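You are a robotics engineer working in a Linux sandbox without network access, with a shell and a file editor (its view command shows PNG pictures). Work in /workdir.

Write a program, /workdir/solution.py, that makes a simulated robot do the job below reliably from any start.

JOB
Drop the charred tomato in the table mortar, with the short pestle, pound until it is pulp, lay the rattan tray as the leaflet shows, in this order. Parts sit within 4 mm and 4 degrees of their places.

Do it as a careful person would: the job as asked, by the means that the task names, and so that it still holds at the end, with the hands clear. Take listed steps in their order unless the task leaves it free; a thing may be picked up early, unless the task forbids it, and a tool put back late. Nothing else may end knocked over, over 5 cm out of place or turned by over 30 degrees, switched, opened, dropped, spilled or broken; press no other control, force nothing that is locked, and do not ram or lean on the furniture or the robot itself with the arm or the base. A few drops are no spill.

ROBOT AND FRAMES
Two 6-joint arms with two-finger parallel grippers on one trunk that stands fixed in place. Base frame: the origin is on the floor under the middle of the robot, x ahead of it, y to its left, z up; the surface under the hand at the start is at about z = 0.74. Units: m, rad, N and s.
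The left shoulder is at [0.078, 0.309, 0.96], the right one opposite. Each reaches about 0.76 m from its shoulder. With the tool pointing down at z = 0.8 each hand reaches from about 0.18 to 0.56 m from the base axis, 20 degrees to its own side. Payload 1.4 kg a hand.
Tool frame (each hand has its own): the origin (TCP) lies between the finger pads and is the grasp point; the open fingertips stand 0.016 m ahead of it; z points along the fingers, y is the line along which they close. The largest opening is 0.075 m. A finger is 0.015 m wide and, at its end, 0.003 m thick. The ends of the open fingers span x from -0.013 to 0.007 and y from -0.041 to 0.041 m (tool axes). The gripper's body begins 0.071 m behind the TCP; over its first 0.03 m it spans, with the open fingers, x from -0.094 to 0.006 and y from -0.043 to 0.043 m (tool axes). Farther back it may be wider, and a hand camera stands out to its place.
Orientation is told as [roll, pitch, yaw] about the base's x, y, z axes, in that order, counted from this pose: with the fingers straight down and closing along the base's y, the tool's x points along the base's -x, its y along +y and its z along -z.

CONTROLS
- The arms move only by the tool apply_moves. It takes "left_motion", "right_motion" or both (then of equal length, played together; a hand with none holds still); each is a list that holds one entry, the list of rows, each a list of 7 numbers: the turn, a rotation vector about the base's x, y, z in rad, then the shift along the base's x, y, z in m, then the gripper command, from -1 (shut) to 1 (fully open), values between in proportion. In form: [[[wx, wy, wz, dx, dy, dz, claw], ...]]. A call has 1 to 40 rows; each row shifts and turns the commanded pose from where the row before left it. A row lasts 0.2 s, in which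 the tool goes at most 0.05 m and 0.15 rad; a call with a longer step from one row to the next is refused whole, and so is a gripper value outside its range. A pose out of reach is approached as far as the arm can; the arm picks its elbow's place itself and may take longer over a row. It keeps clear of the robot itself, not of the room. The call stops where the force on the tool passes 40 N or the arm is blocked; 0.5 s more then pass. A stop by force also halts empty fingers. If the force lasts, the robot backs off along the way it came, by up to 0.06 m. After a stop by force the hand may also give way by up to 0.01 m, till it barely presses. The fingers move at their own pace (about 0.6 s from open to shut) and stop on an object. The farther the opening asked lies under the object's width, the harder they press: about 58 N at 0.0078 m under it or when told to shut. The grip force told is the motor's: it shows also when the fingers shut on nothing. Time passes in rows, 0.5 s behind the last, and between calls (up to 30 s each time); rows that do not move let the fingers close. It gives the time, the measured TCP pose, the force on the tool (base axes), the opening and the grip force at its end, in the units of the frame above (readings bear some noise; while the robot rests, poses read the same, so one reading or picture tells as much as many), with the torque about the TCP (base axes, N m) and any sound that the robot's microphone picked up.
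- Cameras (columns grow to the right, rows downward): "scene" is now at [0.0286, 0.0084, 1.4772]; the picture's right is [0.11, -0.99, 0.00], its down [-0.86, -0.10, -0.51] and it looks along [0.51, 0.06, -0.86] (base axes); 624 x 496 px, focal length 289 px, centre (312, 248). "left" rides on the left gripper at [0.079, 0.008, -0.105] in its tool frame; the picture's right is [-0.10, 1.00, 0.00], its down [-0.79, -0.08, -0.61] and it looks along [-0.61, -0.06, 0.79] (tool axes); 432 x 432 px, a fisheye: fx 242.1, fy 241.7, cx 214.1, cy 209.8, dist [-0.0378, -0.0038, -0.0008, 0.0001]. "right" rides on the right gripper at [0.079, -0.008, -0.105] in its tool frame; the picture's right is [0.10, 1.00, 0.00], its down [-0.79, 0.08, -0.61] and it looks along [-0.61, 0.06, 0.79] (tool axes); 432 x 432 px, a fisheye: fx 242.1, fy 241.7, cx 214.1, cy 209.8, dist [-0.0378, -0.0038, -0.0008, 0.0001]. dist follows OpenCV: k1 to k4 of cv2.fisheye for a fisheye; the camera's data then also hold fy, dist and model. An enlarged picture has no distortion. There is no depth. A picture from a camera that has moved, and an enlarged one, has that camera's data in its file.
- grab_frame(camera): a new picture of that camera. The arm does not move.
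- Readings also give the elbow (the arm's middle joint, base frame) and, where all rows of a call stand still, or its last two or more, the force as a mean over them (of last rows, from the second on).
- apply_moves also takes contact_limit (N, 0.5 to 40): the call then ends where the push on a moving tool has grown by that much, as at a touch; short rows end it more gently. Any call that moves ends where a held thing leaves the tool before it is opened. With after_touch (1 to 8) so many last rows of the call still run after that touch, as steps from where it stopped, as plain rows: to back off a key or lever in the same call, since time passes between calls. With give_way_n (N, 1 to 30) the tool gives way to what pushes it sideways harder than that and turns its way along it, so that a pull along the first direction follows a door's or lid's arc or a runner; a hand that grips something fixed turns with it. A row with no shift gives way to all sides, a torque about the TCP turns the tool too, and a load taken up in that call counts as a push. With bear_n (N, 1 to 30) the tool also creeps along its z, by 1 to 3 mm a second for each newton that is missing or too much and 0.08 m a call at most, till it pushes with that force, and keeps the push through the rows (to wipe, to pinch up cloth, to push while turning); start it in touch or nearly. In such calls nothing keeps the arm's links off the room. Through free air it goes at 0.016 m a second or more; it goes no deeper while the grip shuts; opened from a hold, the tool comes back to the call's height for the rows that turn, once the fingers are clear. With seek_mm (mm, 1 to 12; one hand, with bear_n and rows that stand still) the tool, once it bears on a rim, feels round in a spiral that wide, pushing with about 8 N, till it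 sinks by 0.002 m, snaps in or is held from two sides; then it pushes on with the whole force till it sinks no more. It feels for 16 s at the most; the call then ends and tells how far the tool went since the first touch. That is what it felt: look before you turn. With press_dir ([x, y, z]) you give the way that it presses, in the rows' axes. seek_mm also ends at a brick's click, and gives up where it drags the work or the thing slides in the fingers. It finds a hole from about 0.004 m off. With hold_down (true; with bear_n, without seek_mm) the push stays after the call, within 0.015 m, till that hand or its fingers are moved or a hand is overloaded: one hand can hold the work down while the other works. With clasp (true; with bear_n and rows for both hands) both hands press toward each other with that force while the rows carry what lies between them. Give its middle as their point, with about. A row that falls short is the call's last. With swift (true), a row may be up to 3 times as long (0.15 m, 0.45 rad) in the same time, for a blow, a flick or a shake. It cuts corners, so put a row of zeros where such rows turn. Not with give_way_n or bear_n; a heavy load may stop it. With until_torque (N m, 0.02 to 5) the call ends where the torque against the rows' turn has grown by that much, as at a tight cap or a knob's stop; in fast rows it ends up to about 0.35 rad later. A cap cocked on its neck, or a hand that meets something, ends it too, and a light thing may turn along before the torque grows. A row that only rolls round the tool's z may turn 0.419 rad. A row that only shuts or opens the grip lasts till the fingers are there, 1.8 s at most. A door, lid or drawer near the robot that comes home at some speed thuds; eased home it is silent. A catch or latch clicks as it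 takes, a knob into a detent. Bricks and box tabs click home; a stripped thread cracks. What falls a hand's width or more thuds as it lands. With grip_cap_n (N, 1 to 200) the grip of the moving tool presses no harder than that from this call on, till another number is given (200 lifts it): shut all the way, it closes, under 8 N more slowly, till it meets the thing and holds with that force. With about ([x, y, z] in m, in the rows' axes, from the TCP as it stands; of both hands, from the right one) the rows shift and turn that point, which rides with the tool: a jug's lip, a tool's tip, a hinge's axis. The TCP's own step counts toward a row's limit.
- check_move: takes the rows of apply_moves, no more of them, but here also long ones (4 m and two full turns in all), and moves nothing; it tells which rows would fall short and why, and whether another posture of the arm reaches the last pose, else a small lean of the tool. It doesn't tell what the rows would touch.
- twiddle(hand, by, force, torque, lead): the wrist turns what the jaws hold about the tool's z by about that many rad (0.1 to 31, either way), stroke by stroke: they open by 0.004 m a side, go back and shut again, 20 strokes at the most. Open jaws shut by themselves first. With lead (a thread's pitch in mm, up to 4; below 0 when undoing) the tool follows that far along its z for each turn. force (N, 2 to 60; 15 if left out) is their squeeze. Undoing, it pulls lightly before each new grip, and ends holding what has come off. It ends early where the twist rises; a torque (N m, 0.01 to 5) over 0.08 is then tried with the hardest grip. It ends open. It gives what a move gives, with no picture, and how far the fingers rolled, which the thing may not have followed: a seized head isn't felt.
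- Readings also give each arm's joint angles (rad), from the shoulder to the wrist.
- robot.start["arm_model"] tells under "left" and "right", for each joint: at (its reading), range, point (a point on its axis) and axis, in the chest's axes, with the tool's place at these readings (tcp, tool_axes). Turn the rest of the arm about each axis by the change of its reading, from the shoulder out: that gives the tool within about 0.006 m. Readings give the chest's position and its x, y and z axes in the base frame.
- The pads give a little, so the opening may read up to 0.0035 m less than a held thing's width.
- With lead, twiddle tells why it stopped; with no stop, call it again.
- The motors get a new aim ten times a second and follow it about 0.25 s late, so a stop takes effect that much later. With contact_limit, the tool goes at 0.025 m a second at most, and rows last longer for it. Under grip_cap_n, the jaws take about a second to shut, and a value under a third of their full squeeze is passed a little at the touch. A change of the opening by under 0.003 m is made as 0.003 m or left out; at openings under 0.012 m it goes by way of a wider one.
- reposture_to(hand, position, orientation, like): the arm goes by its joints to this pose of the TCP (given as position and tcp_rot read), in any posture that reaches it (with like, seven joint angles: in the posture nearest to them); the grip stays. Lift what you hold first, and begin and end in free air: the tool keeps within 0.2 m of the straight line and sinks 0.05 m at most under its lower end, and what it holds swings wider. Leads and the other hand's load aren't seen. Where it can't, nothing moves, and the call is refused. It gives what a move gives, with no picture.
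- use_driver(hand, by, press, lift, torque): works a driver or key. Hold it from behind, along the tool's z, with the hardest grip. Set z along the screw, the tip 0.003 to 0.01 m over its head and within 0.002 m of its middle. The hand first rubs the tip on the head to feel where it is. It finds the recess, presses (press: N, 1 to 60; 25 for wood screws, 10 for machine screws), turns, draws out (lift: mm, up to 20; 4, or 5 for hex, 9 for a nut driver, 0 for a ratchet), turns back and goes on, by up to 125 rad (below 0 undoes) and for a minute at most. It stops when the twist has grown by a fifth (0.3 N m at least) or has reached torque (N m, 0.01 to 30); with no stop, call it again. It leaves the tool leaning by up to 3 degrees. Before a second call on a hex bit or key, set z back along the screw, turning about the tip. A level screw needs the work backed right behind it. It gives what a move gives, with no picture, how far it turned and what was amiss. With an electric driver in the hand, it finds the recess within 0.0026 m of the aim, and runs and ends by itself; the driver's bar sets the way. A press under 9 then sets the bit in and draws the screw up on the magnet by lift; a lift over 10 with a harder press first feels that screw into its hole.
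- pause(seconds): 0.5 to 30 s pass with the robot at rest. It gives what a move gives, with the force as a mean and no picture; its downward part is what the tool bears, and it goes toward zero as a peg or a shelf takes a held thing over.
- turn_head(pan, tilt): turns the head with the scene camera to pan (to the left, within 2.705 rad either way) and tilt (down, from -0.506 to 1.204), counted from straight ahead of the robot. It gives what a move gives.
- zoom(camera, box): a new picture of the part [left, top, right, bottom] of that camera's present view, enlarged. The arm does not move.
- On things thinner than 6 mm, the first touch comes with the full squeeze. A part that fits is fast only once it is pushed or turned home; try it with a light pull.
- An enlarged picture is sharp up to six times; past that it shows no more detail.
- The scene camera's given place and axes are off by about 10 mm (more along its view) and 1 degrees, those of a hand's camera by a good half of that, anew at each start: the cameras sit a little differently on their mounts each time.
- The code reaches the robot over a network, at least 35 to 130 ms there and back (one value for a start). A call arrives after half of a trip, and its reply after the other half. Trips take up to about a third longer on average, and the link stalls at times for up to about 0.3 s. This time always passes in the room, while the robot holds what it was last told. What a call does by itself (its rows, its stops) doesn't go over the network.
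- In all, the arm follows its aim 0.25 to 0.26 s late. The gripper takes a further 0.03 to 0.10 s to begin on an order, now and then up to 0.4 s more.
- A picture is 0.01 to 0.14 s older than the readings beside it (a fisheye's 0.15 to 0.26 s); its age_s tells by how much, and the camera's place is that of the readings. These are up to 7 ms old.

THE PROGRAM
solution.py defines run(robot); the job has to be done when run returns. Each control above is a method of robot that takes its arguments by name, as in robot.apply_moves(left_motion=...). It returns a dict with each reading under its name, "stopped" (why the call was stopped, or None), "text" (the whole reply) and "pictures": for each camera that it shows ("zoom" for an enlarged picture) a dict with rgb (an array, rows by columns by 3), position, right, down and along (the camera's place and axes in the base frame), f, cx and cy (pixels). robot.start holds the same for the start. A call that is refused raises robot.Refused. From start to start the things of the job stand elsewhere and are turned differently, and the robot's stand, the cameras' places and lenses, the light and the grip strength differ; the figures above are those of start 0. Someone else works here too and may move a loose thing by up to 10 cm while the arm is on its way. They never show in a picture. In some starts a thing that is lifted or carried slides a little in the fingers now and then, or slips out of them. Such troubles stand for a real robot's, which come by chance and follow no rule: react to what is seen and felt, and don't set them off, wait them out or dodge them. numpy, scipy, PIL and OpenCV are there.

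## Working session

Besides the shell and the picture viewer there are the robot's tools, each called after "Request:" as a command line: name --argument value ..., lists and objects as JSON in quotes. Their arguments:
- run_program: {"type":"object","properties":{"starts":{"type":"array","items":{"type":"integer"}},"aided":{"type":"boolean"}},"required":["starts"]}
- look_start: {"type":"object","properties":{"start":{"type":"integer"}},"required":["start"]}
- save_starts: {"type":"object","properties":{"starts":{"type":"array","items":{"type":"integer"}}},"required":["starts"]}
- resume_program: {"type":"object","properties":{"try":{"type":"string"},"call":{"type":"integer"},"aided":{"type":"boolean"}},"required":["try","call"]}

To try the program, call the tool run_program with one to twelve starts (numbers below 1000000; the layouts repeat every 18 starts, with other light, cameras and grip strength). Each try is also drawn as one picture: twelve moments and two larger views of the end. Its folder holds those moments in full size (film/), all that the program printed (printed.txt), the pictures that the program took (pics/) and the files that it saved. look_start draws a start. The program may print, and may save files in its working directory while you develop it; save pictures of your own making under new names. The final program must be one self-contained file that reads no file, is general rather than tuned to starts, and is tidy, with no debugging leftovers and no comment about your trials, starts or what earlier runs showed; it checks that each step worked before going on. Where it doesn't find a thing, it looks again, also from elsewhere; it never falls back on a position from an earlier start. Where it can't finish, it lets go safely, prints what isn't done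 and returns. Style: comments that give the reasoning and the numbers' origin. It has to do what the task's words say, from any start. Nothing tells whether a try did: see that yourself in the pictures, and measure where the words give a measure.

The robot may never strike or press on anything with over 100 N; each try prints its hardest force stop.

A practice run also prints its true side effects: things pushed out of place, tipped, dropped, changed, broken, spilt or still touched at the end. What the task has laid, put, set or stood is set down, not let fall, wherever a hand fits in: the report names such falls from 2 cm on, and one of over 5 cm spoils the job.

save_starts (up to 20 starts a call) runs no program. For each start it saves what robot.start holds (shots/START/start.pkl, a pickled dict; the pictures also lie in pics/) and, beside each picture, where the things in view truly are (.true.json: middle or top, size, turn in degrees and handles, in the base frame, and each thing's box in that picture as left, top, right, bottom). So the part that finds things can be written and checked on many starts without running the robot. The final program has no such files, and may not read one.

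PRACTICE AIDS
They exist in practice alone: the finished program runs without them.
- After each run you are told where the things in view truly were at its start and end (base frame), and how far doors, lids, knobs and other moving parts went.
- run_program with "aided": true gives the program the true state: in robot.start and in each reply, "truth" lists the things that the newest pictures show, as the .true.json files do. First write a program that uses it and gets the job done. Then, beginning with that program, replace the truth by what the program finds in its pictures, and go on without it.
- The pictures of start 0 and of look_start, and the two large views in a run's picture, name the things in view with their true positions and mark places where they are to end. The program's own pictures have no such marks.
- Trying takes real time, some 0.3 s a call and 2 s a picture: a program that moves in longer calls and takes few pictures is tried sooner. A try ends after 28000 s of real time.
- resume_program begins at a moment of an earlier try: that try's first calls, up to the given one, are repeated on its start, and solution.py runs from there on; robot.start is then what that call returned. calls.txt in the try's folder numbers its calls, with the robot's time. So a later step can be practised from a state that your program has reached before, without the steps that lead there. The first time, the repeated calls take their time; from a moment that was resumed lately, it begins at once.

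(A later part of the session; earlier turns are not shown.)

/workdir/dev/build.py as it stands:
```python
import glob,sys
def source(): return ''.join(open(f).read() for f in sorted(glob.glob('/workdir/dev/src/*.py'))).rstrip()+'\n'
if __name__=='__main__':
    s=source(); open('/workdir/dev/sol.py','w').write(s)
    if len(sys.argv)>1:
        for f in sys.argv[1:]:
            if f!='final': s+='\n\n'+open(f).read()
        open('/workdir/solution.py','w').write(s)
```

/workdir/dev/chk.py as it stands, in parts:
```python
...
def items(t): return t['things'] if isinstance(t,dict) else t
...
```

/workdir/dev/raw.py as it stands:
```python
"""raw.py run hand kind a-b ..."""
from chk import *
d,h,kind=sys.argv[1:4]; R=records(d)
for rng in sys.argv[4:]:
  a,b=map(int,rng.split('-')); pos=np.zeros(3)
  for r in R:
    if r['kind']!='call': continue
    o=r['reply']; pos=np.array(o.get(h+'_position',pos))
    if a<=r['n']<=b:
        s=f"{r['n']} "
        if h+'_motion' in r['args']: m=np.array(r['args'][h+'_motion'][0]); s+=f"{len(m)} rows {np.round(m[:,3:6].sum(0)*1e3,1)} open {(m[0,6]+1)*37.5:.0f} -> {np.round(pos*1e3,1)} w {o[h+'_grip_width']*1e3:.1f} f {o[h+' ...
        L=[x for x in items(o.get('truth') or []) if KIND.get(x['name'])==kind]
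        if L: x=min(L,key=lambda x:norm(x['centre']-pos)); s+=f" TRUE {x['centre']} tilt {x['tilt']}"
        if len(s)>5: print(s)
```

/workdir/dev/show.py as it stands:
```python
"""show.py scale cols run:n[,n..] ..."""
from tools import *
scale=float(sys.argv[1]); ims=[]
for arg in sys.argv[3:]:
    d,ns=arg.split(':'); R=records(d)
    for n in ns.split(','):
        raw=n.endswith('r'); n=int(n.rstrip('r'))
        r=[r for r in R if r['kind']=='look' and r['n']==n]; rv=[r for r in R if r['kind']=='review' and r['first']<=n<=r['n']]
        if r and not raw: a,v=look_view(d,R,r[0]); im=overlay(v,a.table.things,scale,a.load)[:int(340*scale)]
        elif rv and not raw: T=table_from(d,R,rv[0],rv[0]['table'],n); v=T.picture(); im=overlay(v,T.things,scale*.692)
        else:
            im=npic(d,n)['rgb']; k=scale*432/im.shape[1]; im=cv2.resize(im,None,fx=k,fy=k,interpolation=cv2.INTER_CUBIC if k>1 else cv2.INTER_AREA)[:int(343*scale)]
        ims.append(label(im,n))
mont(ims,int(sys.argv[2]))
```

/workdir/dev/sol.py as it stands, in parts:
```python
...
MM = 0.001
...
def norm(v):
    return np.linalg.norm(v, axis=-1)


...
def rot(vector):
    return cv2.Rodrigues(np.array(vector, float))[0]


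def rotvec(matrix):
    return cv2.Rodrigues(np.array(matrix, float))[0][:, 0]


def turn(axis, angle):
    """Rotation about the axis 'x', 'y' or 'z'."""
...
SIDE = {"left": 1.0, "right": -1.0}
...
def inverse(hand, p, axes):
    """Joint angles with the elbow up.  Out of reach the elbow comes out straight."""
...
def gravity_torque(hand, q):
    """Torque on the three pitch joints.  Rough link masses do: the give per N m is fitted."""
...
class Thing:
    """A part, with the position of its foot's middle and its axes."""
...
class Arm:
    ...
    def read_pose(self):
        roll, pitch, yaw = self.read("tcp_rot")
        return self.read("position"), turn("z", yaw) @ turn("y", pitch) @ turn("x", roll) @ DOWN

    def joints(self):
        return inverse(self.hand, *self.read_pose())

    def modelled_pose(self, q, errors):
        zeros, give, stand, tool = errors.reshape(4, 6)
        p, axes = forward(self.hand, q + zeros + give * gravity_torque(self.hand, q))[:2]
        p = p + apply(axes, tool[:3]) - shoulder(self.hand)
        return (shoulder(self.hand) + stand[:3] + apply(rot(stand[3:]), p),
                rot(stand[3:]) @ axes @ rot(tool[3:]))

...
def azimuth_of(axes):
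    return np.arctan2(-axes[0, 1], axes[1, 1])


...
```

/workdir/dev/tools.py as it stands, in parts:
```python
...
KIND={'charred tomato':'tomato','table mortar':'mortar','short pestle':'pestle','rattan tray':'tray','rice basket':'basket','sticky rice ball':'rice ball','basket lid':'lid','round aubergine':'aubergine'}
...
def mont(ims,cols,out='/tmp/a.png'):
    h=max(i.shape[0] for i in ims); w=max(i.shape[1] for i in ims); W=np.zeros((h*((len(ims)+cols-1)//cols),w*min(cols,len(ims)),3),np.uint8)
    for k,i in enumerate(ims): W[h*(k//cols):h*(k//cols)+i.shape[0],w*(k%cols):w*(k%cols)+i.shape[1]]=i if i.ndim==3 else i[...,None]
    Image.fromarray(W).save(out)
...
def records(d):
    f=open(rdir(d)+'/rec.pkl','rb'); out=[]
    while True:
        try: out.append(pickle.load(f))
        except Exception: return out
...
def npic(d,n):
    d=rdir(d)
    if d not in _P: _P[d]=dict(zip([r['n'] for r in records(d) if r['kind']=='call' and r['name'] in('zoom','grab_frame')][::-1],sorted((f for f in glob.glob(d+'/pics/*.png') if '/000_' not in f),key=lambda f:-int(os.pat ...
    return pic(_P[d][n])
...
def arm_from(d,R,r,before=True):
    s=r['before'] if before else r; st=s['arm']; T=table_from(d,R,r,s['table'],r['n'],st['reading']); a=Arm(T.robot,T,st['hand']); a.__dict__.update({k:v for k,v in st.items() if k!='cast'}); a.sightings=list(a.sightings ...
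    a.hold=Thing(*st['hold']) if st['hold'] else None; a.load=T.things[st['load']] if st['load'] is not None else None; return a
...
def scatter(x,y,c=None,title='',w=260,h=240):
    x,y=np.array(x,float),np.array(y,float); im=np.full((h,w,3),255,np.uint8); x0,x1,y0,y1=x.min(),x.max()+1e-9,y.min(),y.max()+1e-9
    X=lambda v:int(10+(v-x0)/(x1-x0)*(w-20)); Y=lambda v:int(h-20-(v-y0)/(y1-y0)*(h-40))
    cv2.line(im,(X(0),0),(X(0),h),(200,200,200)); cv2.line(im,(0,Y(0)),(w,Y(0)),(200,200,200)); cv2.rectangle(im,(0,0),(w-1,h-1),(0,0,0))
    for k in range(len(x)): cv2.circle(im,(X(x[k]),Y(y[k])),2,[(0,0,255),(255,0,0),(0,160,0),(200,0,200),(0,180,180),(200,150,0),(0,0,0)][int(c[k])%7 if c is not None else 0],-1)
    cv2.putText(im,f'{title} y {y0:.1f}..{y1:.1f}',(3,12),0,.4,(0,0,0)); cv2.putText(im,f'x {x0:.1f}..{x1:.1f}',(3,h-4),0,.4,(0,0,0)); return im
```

```bash
cd /workdir/dev; awk '$1>=548 && $1<=570' ../runs/010_start3/log.txt | cut -c1-200 | head -40; python raw.py 010_start3 left lid 554-562 | cut -c1-170; python show.py 1.3 3 010_start3:553,555,559,561r,561
```

```text
551 769 review rice ball [-1.7  0.1  0. ]
551 769 PICK left lid [315.7 572.  745. ] tilt 24
553 773   look [-1.9  0.5 -1. ] [-0.1 -0.5 -0.3]
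553 773   sight lid [-2.  -0.2  0. ]
553 773   settle 0 [2.1 1.2 1.8] [2.1 1.2 1.8] ang 1.1
555 776   look [0.9 1.1 0.9] [-2.7  1.1 -0.1]
555 776   sight lid [0.3 0.1 0. ]
556 777   settle 1 [-1.   0.9  0.5] [0.4 0.7 0.4] ang 0.9
556 777   gripped w 37.2 f 0.0
559 781   look [-2.9  0.7 -2.2] [ 1.6 -0.9  0.1] held [-0.5 -1.1  0.3] [ 1.4  0.3 -0.7] lean 1.3
559 781  PUT [522.3 105.1 848.5]
561 788   look [ 0.9  6.6 -7.7] [-1.5  0.5  3.1] held [-0.8  0.3 -1.5] [-0.4 -1.4  0.2] lean 2.6
561 788 SETBACK the basket is not where it was
565 792 review
565 792  PUT [522.3 105.1 848.5]
565 792 SETBACK the lid cannot be set down as it is held
568 792 review
568 792  PUT [522.3 105.1 848.5]
568 792 SETBACK the lid cannot be set down as it is held
568 792  PUT [ 308.6 -189.9  745. ]
568 792 SETBACK the lid cannot be set down as it is held
568 792 Traceback (most recent call last):
568 792 end: real 1522 cpu 104
554 5 rows [ -2.7  -1.3 -29.9] open 37 -> [326.9 541.  790.8] w 37.2 f 0.1 F [-1.7, -1.1, 0.7] t 775.5   TRUE [0.32, 0.554, 0.771] tilt 0
555  TRUE [0.32, 0.554, 0.771] tilt 0
556 2 rows [ 0.8 -0.8 -0.3] open 37 -> [328.2 541.1 789.9] w 37.2 f 0.0 F [0.8, 2.4, 1.7] t 776.8   TRUE [0.321, 0.554, 0.771] tilt 0
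557 8 rows [0. 0. 0.] open 0 -> [328.3 540.8 790. ] w 17.4 f 28.9 F [-1.1, 0.0, -0.3] t 779.6   TRUE [0.321, 0.555, 0.771] tilt 0
558 5 rows [ 0.4  0.  28.3] open 0 -> [327.  538.6 812.8] w 17.4 f 29.7 F [1.7, 2.4, -1.3] t 781.2   TRUE [0.319, 0.552, 0.793] tilt 1
559  TRUE [0.319, 0.552, 0.793] tilt 1
560 25 rows [ 197.  -447.6  121.4] open 0 -> [526.3  90.7 946.5] w 17.4 f 29.2 F [3.1, -1.3, 1.6] t 787.5   TRUE [0.53, 0.08, 0.938] tilt 1
561  TRUE [0.528, 0.081, 0.936] tilt 1
562 18 rows [-258.   332.7   42.6] open 0 -> [265.8 424.8 977.6] w 17.4 f 29.3 F [-1.5, -2.2, -1.4] t 792.4   TRUE [0.259, 0.438, 0.957] tilt 2
```

View /tmp/a.png

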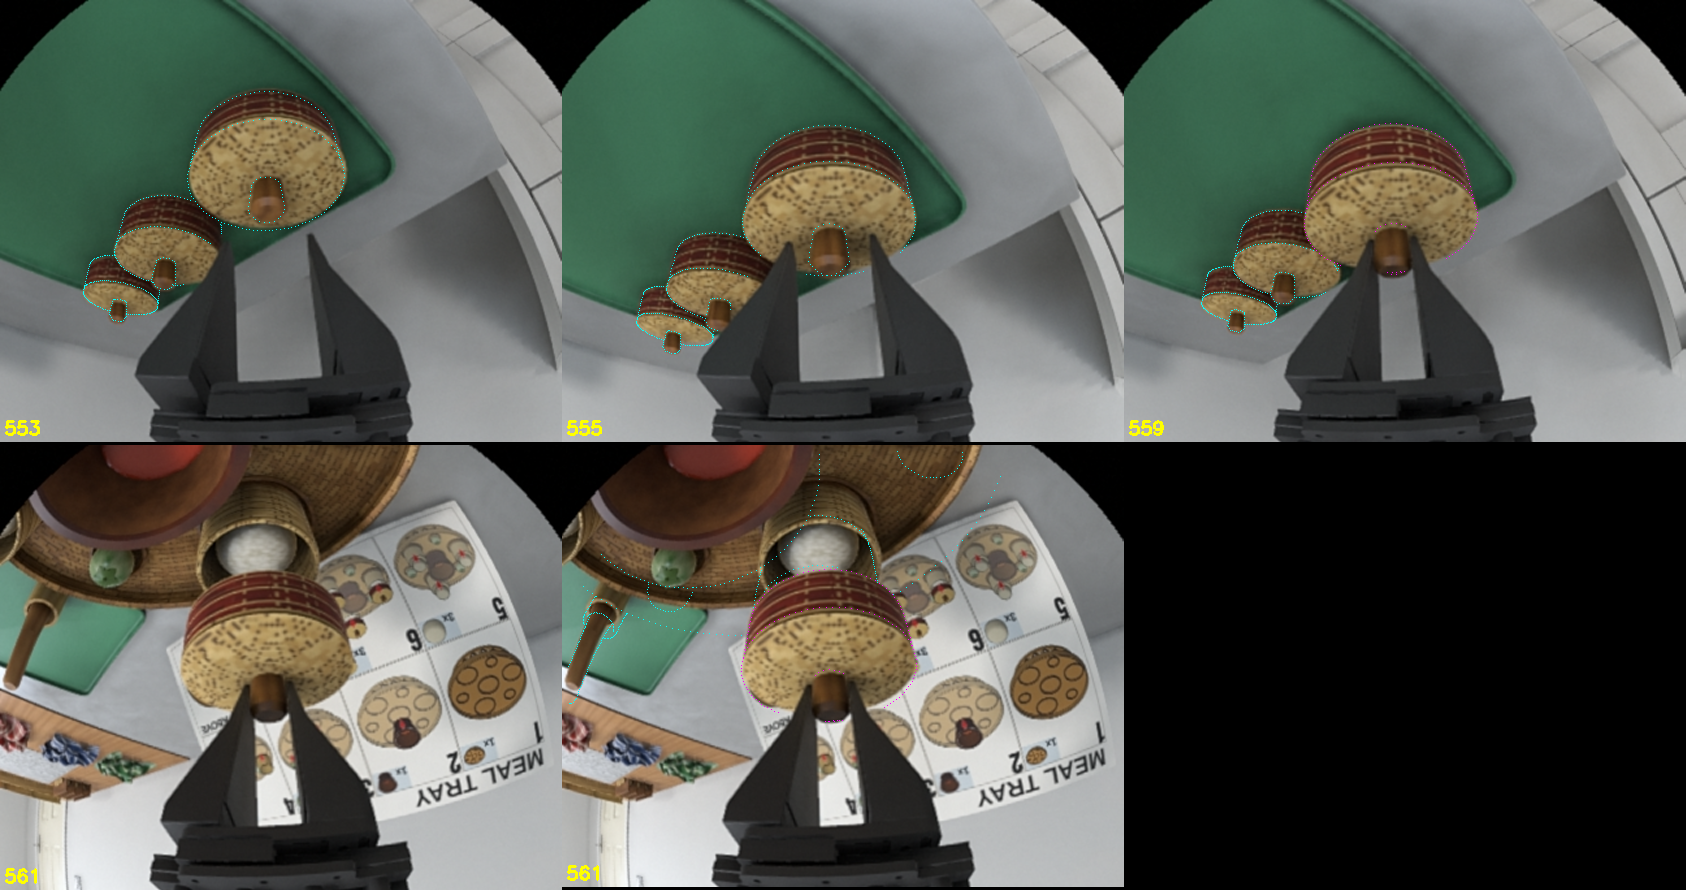

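```bash
cd /workdir/dev; cat > t4.py <<'E'
from tools import *
d='010_start3'; R=records(d)
L=[r for r in R if r['kind']=='look' and r['arm']['hand']=='left']
r=L[-1]; a=arm_from(d,R,r,True); q=a.joints(); print(np.degrees(q), a.reading['left_joint angles'], 'aim',a.aim[0]*1e3,'read',a.read_pose()[0]*1e3)
for s in L[-8:]:
    p,ax=a.modelled_pose(q,s['arm']['errors']); print(s['n'],p*1e3,np.degrees(rotvec(ax@r['pose'][1].T)),'left',s['arm']['leftover'][0]*1e3,np.degrees(rotvec(s['arm']['leftover'][1])), np.degrees(s['arm']['errors'][:6]))
print(r['pose'][0]*1e3, a.hold.p*1e3)
for c in R:
    if c['kind']=='call' and c['n'] in (560,561): print(c['reply']['text'][:420])
print(npic(d,561)['position'],npic(d,561).get('age_s'))
E
python t4.py
```

```text
[-23.72  55.62 -60.19 -13.74  -2.09  -2.66] [0.414, 0.97, 0.0, 0.522, 1.33, 1.534, -0.045] aim [524.41  91.98 938.07] read [526.3  90.7 946.5]
343 [524.51 103.54 953.99] [ 2.58 -0.04 -2.71] left [-0.14 -1.49  0.48] [ 0.27 -0.34  0.34] [ 0.48 -0.17 -0.11 -4.83  1.81 -2.59]
348 [524.4  103.44 954.11] [ 2.58 -0.05 -2.7 ] left [ 1.   -2.42  2.44] [-0.13 -0.02  0.64] [ 0.45 -0.16 -0.11 -4.79  1.82 -2.55]
350 [524.33 103.39 954.13] [ 2.59 -0.06 -2.7 ] left [-0.6  -0.89  0.03] [ 0.15 -0.11 -0.04] [ 0.45 -0.13 -0.13 -4.8   1.82 -2.56]
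352 [524.32 103.39 954.13] [ 2.59 -0.06 -2.71] left [-0.02 -0.22 -0.02] [ 0.03 -0.11 -0.06] [ 0.45 -0.12 -0.14 -4.81  1.83 -2.57]
553 [524.32 103.39 954.15] [ 2.58 -0.07 -2.71] left [-1.72  0.26 -0.9 ] [-0.01 -0.59 -0.38] [ 0.46 -0.1  -0.14 -4.83  1.83 -2.58]
555 [524.35 103.43 954.15] [ 2.58 -0.06 -2.72] left [-0.69  1.3   0.16] [-2.7   0.44 -0.45] [ 0.47 -0.07 -0.11 -4.84  1.82 -2.6 ]
559 [524.38 103.45 954.18] [ 2.58 -0.07 -2.72] left [-3.42  1.9  -1.89] [-1.07 -0.44 -0.4 ] [ 0.48 -0.02 -0.1  -4.89  1.81 -2.61]
561 [523.8  103.76 954.07] [ 2.56 -0.06 -2.72] left [-1.98  8.2  -9.45] [-2.56  0.06  2.72] [ 0.5  -0.01 -0.29 -4.64  1.8  -2.61]
[521.81 111.96 944.62] [18.17 -1.03 49.96]
time: 787.5
left_position: [0.5263, 0.0907, 0.9465]
left_tcp_rot: [-0.021, -0.321, -0.463]
left_ft_force: [3.1, -1.3, 1.6]
left_mean force: [2.64, -0.84, 1.21]
left_moment: [0.04, 0.05, 0.03]
left_grip_width: 0.0174
left_grip_force: 29.2
left_joint angles: [0.414, 0.97, 0.0, 0.522, 1.33, 1.534, -0.045]
left_elbow: [0.2782, 0.2041, 1.109]
right_position: [0.2495, -0.4731, 1.0278]
right_tcp_rot: [0.046, -0.263, -0.45]

taken
[0.4338, 0.1477, 1.0203] 0.209
```

```bash
cd /workdir/dev; cat > ev.py <<'E'
"""evaluation helpers: truth in my frame"""
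from chk import *
MID={'tomato':16,'mortar':40.5,'pestle':70,'basket':34,'rice ball':22,'lid':26,'aubergine':16.5}
def frame(R):
    """rigid map truth->mine, from the first reviews"""
    A,B=[],[]; calls={r['n']:r for r in R if r['kind']=='call'}
    for rv in [r for r in R if r['kind']=='review']:
        for n in range(rv['first']-1,rv['n']+1):
            for x in items(calls[n]['reply'].get('truth') or []) if n in calls else []:
                k=KIND.get(x['name'])
                if k in ('basket','aubergine','lid','rice ball','mortar','tray'):
                    c=[t[1] for t in rv['table']['things'] if t[0]==k and norm(t[1][:2]-x['centre'][:2])<0.03]
                    if c: A.append(x['centre'][:2]); B.append(c[0][:2])
    A,B=np.array(A),np.array(B); M=cv2.estimateAffinePartial2D(A*1e3,B*1e3,ransacReprojThreshold=2)[0]
    return lambda c: np.r_[M[:,:2]@np.array(c[:2])+M[:,2]/1e3,c[2]]
def true_mid(call,kind,near,F):
    L=[(F(x['centre']),x['tilt']) for x in items(call['reply'].get('truth') or []) if KIND.get(x['name'])==kind]
    L=[x for x in L if norm(x[0]-near)<0.05]
    return min(L,key=lambda x:norm(x[0]-near)) if L else (np.full(3,np.nan),np.nan)
def mid(t): return t.p+t.axes[:,2]*MID[t.kind]*MM
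E
cat > t4.py <<'E'
from ev import *
np.set_printoptions(precision=1)
for d in sys.argv[1:]:
  R=records(d); F=frame(R); calls={r['n']:r for r in R if r['kind']=='call'}; print(d)
  for r in R:
    if r['kind']=='look' and r['arm']['hold']:
        st=r['arm']; h=Thing(*st['hold']); p,ax=r['pose']; est=p+ax@mid(h); tr,tilt=true_mid(calls[r['n']],h.kind,est,F); tr0,_=true_mid(calls[r['n']-1],h.kind,est,F)
        a=Arm.__new__(Arm); a.__dict__.update(st); q=a.joints(); mp,max_=a.modelled_pose(q,r['before']['arm']['errors'])
        if h.kind not in('tomato','pestle'): print(r['n'],st['hand'][0],h.kind[:4],'est',(est-tr)*1e3,'model',(mp+max_@mid(h)-tr)*1e3,'mov',(tr-tr0)*1e3,'elb %.0f'%np.degrees(q[2]),'lean %.0f/%.0f'%(np.degrees(np.arccos((ax@h.axes)[2,2])),tilt))
E
python t4.py 010_start3 | tr -s ' '
```

```text
010_start3
116 l mort est [ 1.1 -1. -1.7] model [ 2.7 -1.3 0. ] mov [0. 0. 0.] elb -34 lean 6/7
118 l mort est [-0.5 -0.5 -0.2] model [ 1.5 -2.6 0.3] mov [ 0. 0. -1.] elb 17 lean 5/4
120 l mort est [-1.6 -0.2 -0.8] model [ 1.1 -1.8 -0.4] mov [0. 0. 0.] elb 18 lean 1/1
148 r aube est [ 0.3 0.9 -1.1] model [ 1.8 -1. -0.8] mov [0. 0. 0.] elb -6 lean 1/0
150 r aube est [-0.8 2.4 0. ] model [ 1.7 1.1 -1.6] mov [0. 0. 0.] elb 53 lean 1/0
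152 r aube est [-1.2 2.4 0.1] model [ 0.9 1. -1.6] mov [0. 0. 0.] elb 53 lean 1/0
168 r aube est [-2.1 1.7 0.8] model [ 0.3 0.3 -1. ] mov [0. 0. 0.] elb 53 lean 1/0
183 r aube est [-1.2 3.1 -1.8] model [ 0.9 0.9 -0.6] mov [0. 0. 0.] elb 53 lean 1/1
201 l aube est [ 0.3 -0.9 -1.2] model [ 0.8 -1.2 -0.6] mov [0. 0. 0.] elb 2 lean 0/1
203 l aube est [-0.1 0. -0.6] model [ 1. -1.8 -0.1] mov [0. 0. 0.] elb -1 lean 0/0
205 l aube est [-0.4 -0.2 -1.1] model [ 0.2 -0.6 -0.7] mov [0. 0. 0.] elb -0 lean 1/1
227 r aube est [ 2.9 1.3 -3.1] model [ 3.1 0.6 -2.8] mov [0. 0. 0.] elb -10 lean 1/1
229 r aube est [ 2.3 1.7 -3.4] model [ 1.2 2.4 -3.6] mov [0. 0. 0.] elb -16 lean 1/1
231 r aube est [ 2.6 2. -3.3] model [ 1.4 2.9 -3.5] mov [0. 0. 0.] elb -16 lean 1/1
253 r aube est [ 0. -0.4 -1.1] model [ 0.6 -1. -0.8] mov [0. 0. 0.] elb -18 lean 0/0
255 r aube est [ 0.7 0.1 -1.6] model [ 0.8 -0.7 -1.8] mov [0. 0. 0.] elb -17 lean 0/0
257 r aube est [ 2.4 1.2 -3.4] model [ 2. 1. -3.4] mov [0. 0. 0.] elb -17 lean 0/0
284 r aube est [ 0.9 -0.2 -0.2] model [ 0.9 -0.2 -0.7] mov [0. 0. 0.] elb -8 lean 1/1
286 r aube est [ 0. -1. -0.3] model [-1. -0.1 -0.1] mov [0. 0. 0.] elb -3 lean 0/0
288 r aube est [ 1.3 0.3 -1.3] model [ 0.5 1.1 -1.3] mov [0. 0. 0.] elb -3 lean 0/0
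306 l bask est [-0.2 -0.8 0.6] model [0.2 0.4 1.4] mov [0. 0. 0.] elb 24 lean 3/4
308 l bask est [ 1.2 -0.2 0.1] model [ 1.8 -0.8 -0.4] mov [0. 0. 0.] elb -25 lean 1/1
310 l bask est [ 0.9 -0.4 0. ] model [ 1.5 -1.3 -0.3] mov [0. 0. 0.] elb -26 lean 0/1
326 l bask est [-0.3 -2. -1.1] model [ 0.5 -0.5 0.6] mov [0. 0. 0.] elb 48 lean 4/4
328 l bask est [ 0.6 -0.5 -0.1] model [-0.1 -1.3 -0.5] mov [0. 0. 0.] elb 34 lean 1/1
330 l bask est [-0.1 0.4 1.4] model [-0.7 -0.5 1.2] mov [0. 0. 0.] elb 36 lean 0/0
348 l bask est [ 0.6 -3.2 3.1] model [ 0. -0.5 0.6] mov [0. 0. 0.] elb -11 lean 4/4
350 l bask est [ 0.3 -0.9 -0.2] model [ 0.9 0.1 -0.3] mov [0. 0. 0.] elb 10 lean 0/1
352 l bask est [ 0.4 -0.3 -0.6] model [ 0.3 -0. -0.6] mov [0. 0. 0.] elb 10 lean 1/0
371 r rice est [ 3. 0.1 -1.2] model [ 3.5 0.4 -0.5] mov [0. 0. 0.] elb 59 lean 2/1
373 r rice est [ 0.2 -1.4 0.1] model [-0.4 -0. 0.3] mov [0. 0. 0.] elb -39 lean 1/1
375 r rice est [ 0.1 -1.2 0.1] model [-0.4 -0.3 0.3] mov [0. 0. 0.] elb -38 lean 0/0
499 r rice est [ 1.8 -1.7 -0.9] model [ 1.9 -0.7 -0.9] mov [0. 0. 0.] elb 32 lean 1/1
501 r rice est [ 0.1 -1.4 0.6] model [-0.5 -0.4 1.4] mov [0. 0. 0.] elb -43 lean 1/2
503 r rice est [ 0.1 -0.9 0.7] model [ 0.4 -0.9 1.7] mov [0. 0. 0.] elb -41 lean 1/1
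531 r rice est [ 0.9 -2.8 -2.7] model [ 1.4 -0.3 -0.9] mov [0. 0. 0.] elb 50 lean 2/1
533 r rice est [ 0.4 -0. 0.5] model [-0.4 0.2 0.4] mov [0. 0. 0.] elb -10 lean 1/1
535 r rice est [ 0.6 -0.4 0.8] model [-0.1 -0.5 1. ] mov [0. 0. 0.] elb -6 lean 1/1
559 l lid est [-3.8 0.8 -1.4] model [-0.4 -0.7 0.6] mov [0. 0. 0.] elb 29 lean 1/1
561 l lid est [ -4.4 9. -16.7] model [-1.9 1.5 -7.2] mov [-2. 1. -2.] elb -60 lean 3/1
```

```bash
cd /workdir/dev; cat > t5.py <<'E'
from ev import *
np.set_printoptions(precision=1)
d='010_start3'; R=records(d)
r=[r for r in R if r['kind']=='look' and r['n']==559][0]
a=arm_from(d,R,r,False)
c=[r for r in R if r['kind']=='call' and r['n']==560][0]
rows=np.array(c['args']['left_motion'][0]); p,ax=a.aim
for k,row in enumerate(rows):
    p=p+row[3:6]; ax=rot(row[:3])@ax; q=inverse('left',p,ax)
    if k>14: print(p*1e3,np.degrees(q).round())
for d in ['010_start%d'%s for s in (0,1,3,6,7,11)]:
  R=records(d); F=frame(R); calls={r['n']:r for r in R if r['kind']=='call'}; E={}
  for r in R:
    if r['kind']=='look' and r['arm']['hold']:
        st=r['arm']; h=Thing(*st['hold']); p,ax=r['pose']; est=p+ax@mid(h); tr,tilt=true_mid(calls[r['n']],h.kind,est,F); tr0,_=true_mid(calls[r['n']-1],h.kind,est,F)
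        a=Arm.__new__(Arm); a.__dict__.update(st); q=a.joints(); mp,max_=a.modelled_pose(q,r['before']['arm']['errors'])
        if norm(tr-tr0)>1.2e-3 or q[2]<-0.85: print(d[4:],r['n'],st['hand'][0],h.kind[:4],'est',(est-tr)*1e3,'model',(mp+max_@mid(h)-tr)*1e3,'mov',(tr-tr0)*1e3,'elb %.0f'%np.degrees(q[2]),'trail',(a.read_pose()[0]-a.aim[0])*1e3)
E
python t5.py | tr -s ' '
```

```text
[470.6 211.6 991.9] [-12. 27. -22. -22. 1. 5.]
[486.5 176.6 992.1] [-16. 34. -33. -19. 0. 3.]
[502.5 141.5 992.5] [-19. 43. -49. -12. -1. 1.]
[503.7 112.3 992.9] [-22. 50. -61. -6. -2. -2.]
[499.2 103.2 993. ] [-24. 50. -61. -7. -2. -3.]
[506.4 100. 980.8] [-24. 52. -61. -8. -2. -3.]
[520.8 93.6 950.3] [-24. 55. -59. -13. -2. -3.]
[524.4 92. 938.1] [-24. 55. -57. -16. -2. -3.]
[524.4 92. 938.1] [-24. 55. -57. -16. -2. -3.]
[524.4 92. 938.1] [-24. 55. -57. -16. -2. -3.]
start0 186 l aube est [ 0.5 -0.1 -1.2] model [-0.7 1.6 -2.9] mov [0. 0. 0.] elb -51 trail [-0.4 -0.9 -3. ]
start0 254 l bask est [-0.3 0.1 1.8] model [-1. -1.4 0.9] mov [0. 0. 0.] elb -54 trail [-1.2 4.2 -0.4]
start0 256 l bask est [-0.7 0.8 0.8] model [-1.3 0. 0.5] mov [0. 0. 0.] elb -49 trail [-3.5 4.7 -8.5]
start0 397 l rice est [-0. 0.7 0.2] model [-0.4 -0.3 -0.6] mov [0. 0. 0.] elb -58 trail [ 0. 6. -15.]
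start0 399 l rice est [ 0.7 -0.3 -0.1] model [1.2 0.7 0.6] mov [0. 0. 0.] elb -51 trail [ -1.6 2.8 -17. ]
start0 401 l rice est [-0.2 0.5 -0.8] model [ 0.3 0.6 -0.3] mov [0. 0. 0.] elb -51 trail [ -0.8 1.7 -13.6]
start0 429 r rice est [ 0.6 -0.5 -0.8] model [ 0.5 0.6 -0.1] mov [0. 0. 0.] elb -51 trail [ 2.4 -4. 0.3]
start0 485 l lid est [ 3.7 -2.1 -0.9] model [ 2. -4. -0.] mov [0. 0. 0.] elb -51 trail [ 1.2 3.1 -9.3]
start1 323 r rice est [-0.2 -0.2 0.1] model [-0.2 1.4 1.4] mov [0. 0. 0.] elb -50 trail [ -2.6 -3.5 -16.3]
start1 325 r rice est [-0.7 -1. -0. ] model [-1. 0.1 1.2] mov [0. 0. 0.] elb -49 trail [ -2.2 -1.8 -12.3]
start1 514 l lid est [ 0.5 -1.3 -2.3] model [ 0.6 -1.7 -2. ] mov [0. 0. 0.] elb -53 trail [-0.2 1.9 -6.5]
start1 516 l lid est [ 0.5 -0.8 -2.2] model [ 0.2 -1.2 -2. ] mov [0. 0. 0.] elb -51 trail [-0.3 1.7 -3.2]
start3 561 l lid est [ -4.4 9. -16.7] model [-1.9 1.5 -7.2] mov [-2. 1. -2.] elb -60 trail [ 1.9 -1.3 8.4]
start6 93 r pest est [ 0.4 -0.3 0.5] model [0.3 0.2 1.2] mov [0. 0. 0.] elb -50 trail [-4.6 -1.1 -7.3]
start6 95 r pest est [ 0.6 0.1 -0.2] model [0.4 0.4 0.3] mov [0. 0. 0.] elb -49 trail [-3.9 -1.1 -6.6]
start6 332 l bask est [-27.2 16.3 17.9] model [-25.8 14.2 18. ] mov [0. 0. 0.] elb -50 trail [7.9 1.5 5.9]
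start6 334 l bask est [nan nan nan] model [nan nan nan] mov [nan nan nan] elb -71 trail [30.9 1.9 73.8]
start7 257 l bask est [-1.1 0.9 3.2] model [-0.7 -1. 4.1] mov [0. 0. 0.] elb -55 trail [-0. 2. 1.1]
start7 382 l bask est [-2.9 2.8 4.4] model [-2.8 1.8 4.2] mov [0. 0. 0.] elb -52 trail [-0. 1.7 -1.7]
start7 390 l bask est [-1.8 3.2 4.7] model [-1.1 3.4 4.7] mov [0. 0. 0.] elb -54 trail [-0.6 1.2 -0.4]
start7 399 l bask est [-2.2 2.6 3.7] model [-2.1 2.6 3.1] mov [0. 0. 0.] elb -50 trail [ 0.8 -0.5 -2. ]
start7 408 l bask est [-1.6 1.4 4. ] model [-1.1 2.2 3.4] mov [0. 0. 0.] elb -49 trail [ 0. -0.5 0.9]
start7 416 l bask est [-1.5 0.6 2.4] model [-1.2 -0.4 2.6] mov [0. 0. 0.] elb -54 trail [-0.8 1.6 -2.4]
```

```bash
cd /workdir/dev; cat > t5.py <<'E'
from ev import *
np.set_printoptions(precision=2)
ims=[]
for d in ['010_start%d'%s for s in (0,1,3,7)]:
  R=records(d); calls={r['n']:r for r in R if r['kind']=='call'}
  for hand in SIDE:
    Q,T,G,Z,C=[],[],[],[],[]
    for r in R:
      if r['kind']=='look' and r['arm']['hand']==hand and len(calls[r['n']-1]['args'].get(hand+'_motion',[[]])[0])>9:
        a=Arm.__new__(Arm); a.__dict__.update(r['arm']); q=a.joints(); Q.append(q); T.append(q-inverse(hand,*a.aim)); G.append(gravity_torque(hand,q)); Z.append(a.read_pose()[0]-a.aim[0]); C.append(bool(a.hold and a.hold[0]=='mortar'))
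    Q,T,G,Z=map(np.array,(Q,T,G,Z))
    print(d,hand,len(Q),'mean',np.degrees(T.mean(0)),'sd',np.degrees(T.std(0)),'xyz',Z.mean(0)*1e3,Z.std(0)*1e3,Z[:,2].min()*1e3)
    ims+= [scatter(G[:,1],np.degrees(T[:,1]),C,d[4:]+hand[0]+' j1'),scatter(G[:,1],Z[:,2]*1e3,C,'z')]
mont(ims,4)
E
python t5.py | tr -s ' '
```

```text
010_start0 left 24 mean [ 0.16 0.02 -0.3 0.36 0.02 0.1 ] sd [0.14 0.82 1.16 0.69 0.27 0.19] xyz [0.72 1.38 0.54] [1.39 1.39 4.93] -16.980476970036573
010_start0 right 22 mean [-0.12 -0.09 -0.15 0.33 -0.05 -0.12] sd [0.17 0.38 0.53 0.56 0.37 0.25] xyz [-0.05 -1.53 1.06] [2.59 1.82 4.05] -14.626283953184771
010_start1 left 20 mean [ 0.11 -0.12 0.19 -0.09 -0.09 0.13] sd [0.16 0.47 0.5 0.35 0.2 0.25] xyz [ 0.24 0.48 -0.17] [1.48 1.45 4.3 ] -12.052293967977912
010_start1 right 23 mean [-0.09 -0.04 -0.25 0.59 0.14 -0.02] sd [0.17 0.76 0.51 0.65 0.41 0.27] xyz [-0.66 -0.89 0.25] [2.23 1.61 6.15] -16.259985338036522
010_start3 left 12 mean [ 0.07 -0.04 -0.44 0.64 -0.16 -0.02] sd [0.15 0.45 1.04 0.57 0.51 0.43] xyz [-0.45 0.91 1.81] [4.16 1.44 4.91] -12.624860135196037
010_start3 right 22 mean [-0.04 -0.01 -0.02 0.04 -0.08 -0.02] sd [0.21 0.4 0.37 0.39 0.23 0.37] xyz [ 0.41 -0.65 0.06] [0.96 1.4 2.69] -7.887399686151153
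010_start7 left 7 mean [ 0.12 -0.11 -0.02 0.2 -0.1 -0.09] sd [0.12 0.14 0.24 0.27 0.26 0.23] xyz [-0.24 0.94 0.78] [0.9 1.07 0.92] -0.989378558827303
010_start7 right 13 mean [-0.16 -0.25 0.23 0.19 0.24 -0.03] sd [0.08 0.43 0.34 0.52 0.5 0.35] xyz [-1.12 -1.35 0.45] [3.02 1. 4.77] -14.003246878099617
```

View /tmp/a.png

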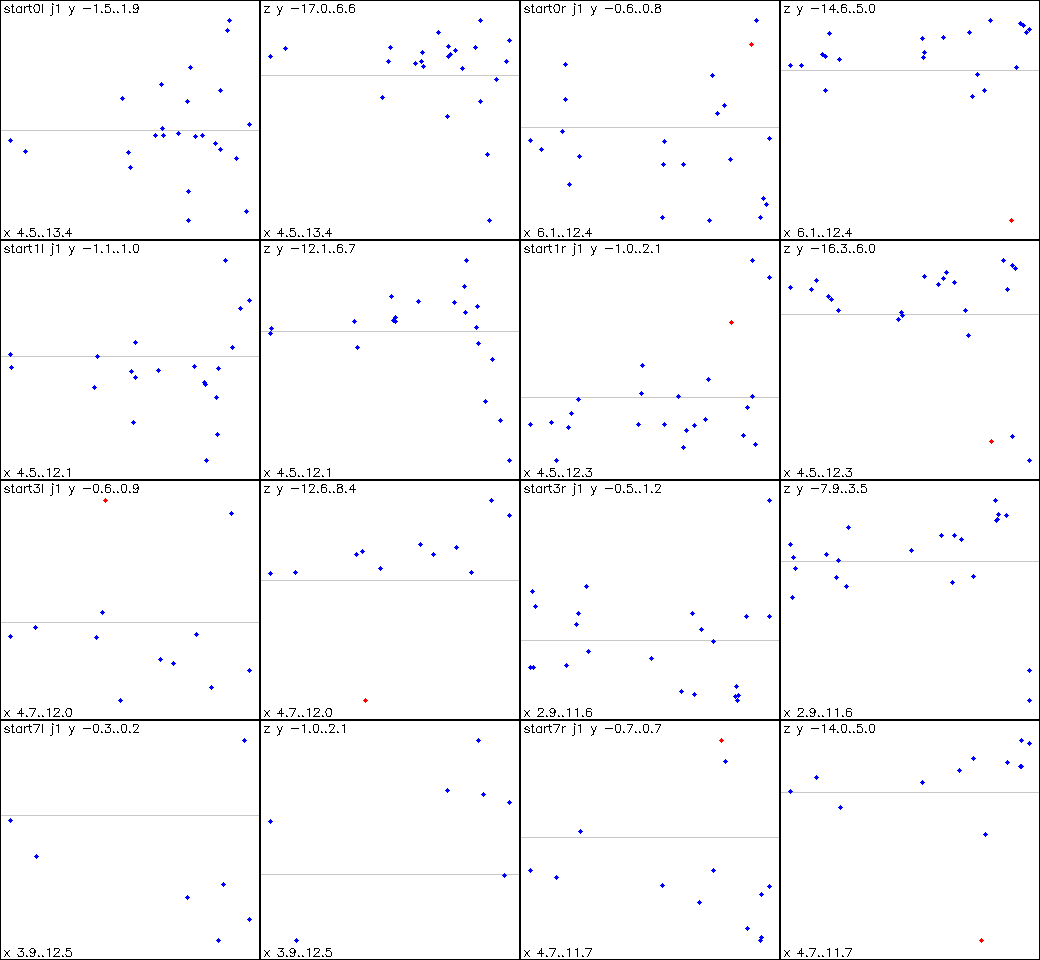

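```bash
cd /workdir/dev; cat > t6.py <<'E'
from ev import *
np.set_printoptions(precision=0)
f=lambda v:'('+','.join('%.0f'%(x*1e3) for x in v)+')'
for d in sys.argv[1:]:
  R=records(d); F=frame(R); calls={r['n']:r for r in R if r['kind']=='call'}; print(d); looks=[r for r in R if r['kind']=='look']
  final={h:[r for r in looks if r['arm']['hand']==h][-1]['arm']['errors'] for h in SIDE}
  line=''; last=None
  for r in looks:
    st=r['arm']
    if not st['hold']:
        if line: print(line); line=''
        continue
    a=Arm.__new__(Arm); a.__dict__.update(st); q=a.joints(); mp,ax=a.modelled_pose(q,final[st['hand']])
    if not line: h0=Thing(*r['before']['arm']['hold']); line=f"{r['n']} {st['hand'][0]} {h0.kind[:3]} t{np.degrees(np.arccos(-ax[2,2])):.0f} {f(mid(h0))}:"
    h=Thing(*st['hold']); tr,tilt=true_mid(calls[r['n']],h.kind,mp+ax@mid(h),F)
    line+=f" T{f((tr-mp)@ax-mid(h0))}E{f(mid(h)-mid(h0))}" if len(line)<150 else ''
E
python t6.py 010_start0 010_start1 010_start7 010_start11| sed 's/-0\([,)]\)/0\1/g'
```

```text
010_start0
38 r tom t17 (-1,0,5): T(-3,1,0)E(-2,0,0) T(-3,0,0)E(-3,0,2) T(-3,1,0)E(-3,0,1)
68 r pes t14 (6,0,37): T(-1,1,0)E(-1,0,1) T(-1,2,1)E(0,0,0) T(-1,1,-1)E(0,0,-1) T(-1,2,0)E(-1,0,0) T(0,0,0)E(-1,0,1) T(-1,-1,1)E(-2,0,1)
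126 r mor t33 (18,-37,33): T(-2,-3,-3)E(-1,-4,-2) T(-2,-3,-3)E(-1,-3,-4) T(-2,0,-4)E(-1,-3,-4)
154 r aub t27 (1,0,12): T(-2,1,-3)E(-3,1,-1) T(-1,0,-4)E(-3,1,-1) T(-1,2,-4)E(-4,1,0)
184 l aub t25 (2,0,12): T(1,-2,1)E(1,0,1) T(1,-1,0)E(1,1,1) T(1,-1,1)E(1,1,2)
209 r aub t29 (2,0,10): T(-1,4,-2)E(-2,1,1) T(-1,2,-2)E(-1,1,-1) T(-1,-1,-2)E(-1,0,0)
233 r aub t26 (1,0,11): T(1,2,0)E(1,0,-1) T(1,0,-1)E(1,0,-1) T(1,1,-1)E(1,0,0)
252 l bas t44 (14,-36,16): T(1,2,-1)E(-1,2,-3) T(0,3,-2)E(0,2,-3) T(0,2,-2)E(1,2,-3)
279 l bas t26 (7,-36,21): T(-3,-1,-1)E(-3,0,-2) T(-3,0,-1)E(-3,0,-3) T(-3,0,-2)E(-3,0,-3)
308 l bas t26 (10,36,22): T(-6,-1,1)E(-6,1,0) T(-6,0,-1)E(-6,1,-1) T(-5,2,-1)E(-6,1,-1)
328 r ric t14 (2,0,17): T(-1,1,0)E(-1,0,0) T(nan,nan,nan)E(0,-1,-3) T(nan,nan,nan)E(9,5,-1)
367 l ric t54 (5,0,14): T(nan,nan,nan)E(7,2,4) T(nan,nan,nan)E(8,0,7)
397 l ric t49 (4,0,14): T(2,1,-1)E(3,0,0) T(4,-1,1)E(3,0,1) T(3,-1,0)E(3,0,0)
427 r ric t38 (6,0,16): T(0,1,1)E(-1,1,3) T(0,1,0)E(0,0,1) T(1,0,1)E(0,0,1)
456 r ric t14 (2,1,17): T(-3,1,-3)E(-3,-1,-4) T(-2,-1,-3)E(-2,-1,-4) T(-3,1,-4)E(-2,-1,-4)
483 l lid t55 (17,0,19): T(0,0,-1)E(-2,1,0) T(0,1,-3)E(-3,0,0) T(-1,2,-3)E(-3,1,1)
520 l lid t14 (4,0,27): T(0,1,0)E(0,0,1) T(1,0,0)E(0,0,1) T(0,0,0)E(0,0,0)
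565 l lid t30 (11,0,24): T(0,-1,1)E(1,0,2) T(1,-1,-1)E(0,0,1) T(0,-1,-2)E(0,0,1)
010_start1
37 r tom t17 (-1,0,5): T(-5,1,1)E(-3,0,1) T(-4,0,0)E(-4,0,2) T(-4,0,1)E(-4,0,2)
68 r pes t8 (3,-1,36): T(0,2,0)E(0,1,0) T(0,2,0)E(0,1,-2) T(0,1,-1)E(1,1,-2) T(0,2,0)E(0,1,-2) T(0,1,0)E(1,1,-2) T(-1,1,0)E(0,1,-2)
129 r mor t34 (19,-38,34): T(-2,-1,-4)E(-2,-2,-3) T(-3,-2,-3)E(0,-1,-5) T(-2,-1,-2)E(1,-1,-6)
159 r aub t20 (0,0,11): T(-1,0,-2)E(-1,0,-1) T(0,1,-1)E(-1,-1,1) T(0,0,-2)E(-1,0,0)
179 l aub t20 (0,1,11): T(0,-1,-2)E(-1,-1,1) T(0,-3,-2)E(0,-1,0) T(0,-1,-1)E(0,-1,0)
203 r aub t21 (0,0,11): T(0,1,0)E(0,0,1) T(0,0,0)E(0,0,1) T(0,-1,-1)E(0,0,1)
224 r aub t17 (0,-1,11): T(-2,1,-1)E(-2,1,1) T(-2,2,-1)E(-2,1,0) T(-2,1,-1)E(-1,0,-1)
249 l bas t33 (11,-36,20): T(-3,-1,-1)E(-3,0,-2) T(-2,-1,-2)E(-3,0,-2) T(-2,0,-2)E(-4,0,-1)
276 l bas t26 (8,-36,20): T(-5,-3,-1)E(-5,-1,-2) T(-5,0,-2)E(-5,0,-3) T(-5,0,-2)E(-5,0,-3)
300 l bas t26 (8,36,20): T(-4,1,1)E(-4,1,0) T(-4,0,-1)E(-4,1,0) T(-4,-1,-2)E(-4,1,-1)
321 r ric t41 (5,0,15): T(-1,0,1)E(-3,0,3) T(-1,0,0)E(-1,0,0) T(-1,0,0)E(-1,0,-1)
356 r ric t30 (4,0,15): T(1,1,1)E(-1,0,3) T(1,1,2)E(0,0,0) T(1,-1,1)E(0,0,0)
387 r ric t14 (3,0,17): T(-1,1,-1)E(-3,0,1) T(-2,1,-1)E(-2,0,0) T(-2,1,-1)E(-2,0,0)
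422 l lid t33 (14,-1,24): T(-1,-1,-1)E(0,1,0) T(0,0,-2)E(-1,1,2) T(0,1,-2)E(-1,1,2)
465 l lid t13 (3,0,26): T(1,-2,1)E(1,0,1) T(1,1,0)E(1,0,0) T(1,1,0)E(0,0,1)
512 l lid t19 (5,0,27): T(0,0,1)E(1,0,0) T(1,0,-2)E(1,0,0) T(1,0,-2)E(0,0,0)
010_start7
41 r tom t18 (-2,0,5): T(-3,0,1)E(-1,0,1) T(-3,0,1)E(-2,0,2) T(-3,0,2)E(-2,0,2)
69 r pes t8 (2,0,38): T(0,0,-1)E(-1,0,0) T(-1,1,0)E(0,0,-2) T(-1,-1,-2)E(-1,0,-2) T(-1,0,-1)E(-1,0,-2) T(-1,0,-1)E(-2,0,-1) T(-2,1,0)E(-2,0,-1)
125 r mor t34 (19,-37,33): T(-2,-2,-3)E(-2,-3,-2) T(-2,-3,-3)E(-1,-3,-3) T(-2,-3,-3)E(0,-3,-4)
156 r aub t20 (0,0,11): T(-3,1,0)E(-2,0,0) T(-2,1,-1)E(-2,0,0) T(-3,0,-1)E(-2,0,-1)
178 r aub t20 (2,0,11): T(-4,0,-3)E(-4,0,-2) T(-4,0,-3)E(-4,0,-3) T(-4,-1,-3)E(-6,0,-1)
203 l aub t20 (1,0,11): T(0,1,-1)E(-1,0,0) T(-1,-1,-2)E(0,0,-1) T(-1,-1,-2)E(0,0,-1)
230 r aub t20 (2,0,11): T(-1,0,-2)E(0,0,-2) T(-1,2,-2)E(0,0,-2) T(0,1,-2)E(0,0,-2)
010_start11Traceback (most recent call last):
  File "/workdir/dev/t6.py", line 6, in <module>
    final={h:[r for r in looks if r['arm']['hand']==h][-1]['arm']['errors'] for h in SIDE}
             ~~~~~~~~~~~~~~~~~~~~~~~~~~~~~~~~~~~~~~~~~^^^^
IndexError: list index out of range
```

```bash
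cd /workdir/dev; cat > balls.py <<'E'
from ev import *
f=lambda v:'('+','.join('%.0f'%(x*1e3) for x in v)+')'
for d in sorted(sum([glob.glob(f'/workdir/runs/{a}*') for a in sys.argv[1:]],[])):
  R=records(d); F=frame(R); calls={r['n']:r for r in R if r['kind']=='call'}; looks=[r for r in R if r['kind']=='look']
  for r,nx in zip(looks,looks[1:]+[None]):
    st=r['arm']
    if st['hold'] and st['hold'][0]=='rice ball' and (nx is None or not nx['arm']['hold']):
        h=st['hand']; p,ax=r['pose']; B=[t[1] for t in r['table']['things'] if t[0]=='basket' and norm((t[1]-p)[:2])<0.04]
        if not B: continue
        b=B[0]; Rz=turn('z',azimuth_of(ax)); line=f"{d[14:]} {r['n']} {h[0]} tilt {np.degrees(np.arccos(-ax[2,2])):.0f} az {np.degrees(azimuth_of(ax)):.0f}"
        n=r['n']+1
        while n in calls and (h+'_motion' not in calls[n]['args'] or calls[n]['args'][h+'_motion'][0][0][6]==-1): n+=1
        for k in range(n-1,n+4):
            if k not in calls: break
            c=calls[k]; ball,t=true_mid(c,'rice ball',b+[0,0,0.05],F); bk,tb=true_mid(c,'basket',b+[0,0,0.034],F)
            line+=f" | w{c['reply'].get(h+'_grip_width',0)*1e3:.0f} b{f((ball-b-[0,0,.035])@Rz)}t{t} k{f((bk-b-[0,0,.034])@Rz)}"
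        print(line)
E
python balls.py 010 009 | sed 's/-0\([,)]\)/0\1/g'
```

```text
Traceback (most recent call last):
  File "/workdir/dev/balls.py", line 4, in <module>
    R=records(d); F=frame(R); calls={r['n']:r for r in R if r['kind']=='call'}; looks=[r for r in R if r['kind']=='look']
                    ~~~~~^^^
  File "/workdir/dev/ev.py", line 14, in frame
    A,B=np.array(A),np.array(B); M=cv2.estimateAffinePartial2D(A*1e3,B*1e3,ransacReprojThreshold=2)[0]
                                   ~~~~~~~~~~~~~~~~~~~~~~~~~~~^^^^^^^^^^^^^^^^^^^^^^^^^^^^^^^^^^^^^
cv2.error: OpenCV(4.12.0) /io/opencv/modules/calib3d/src/ptsetreg.cpp:1108: error: (-215:Assertion failed) count >= 0 && to.checkVector(2) == count in function 'estimateAffinePartial2D'
```

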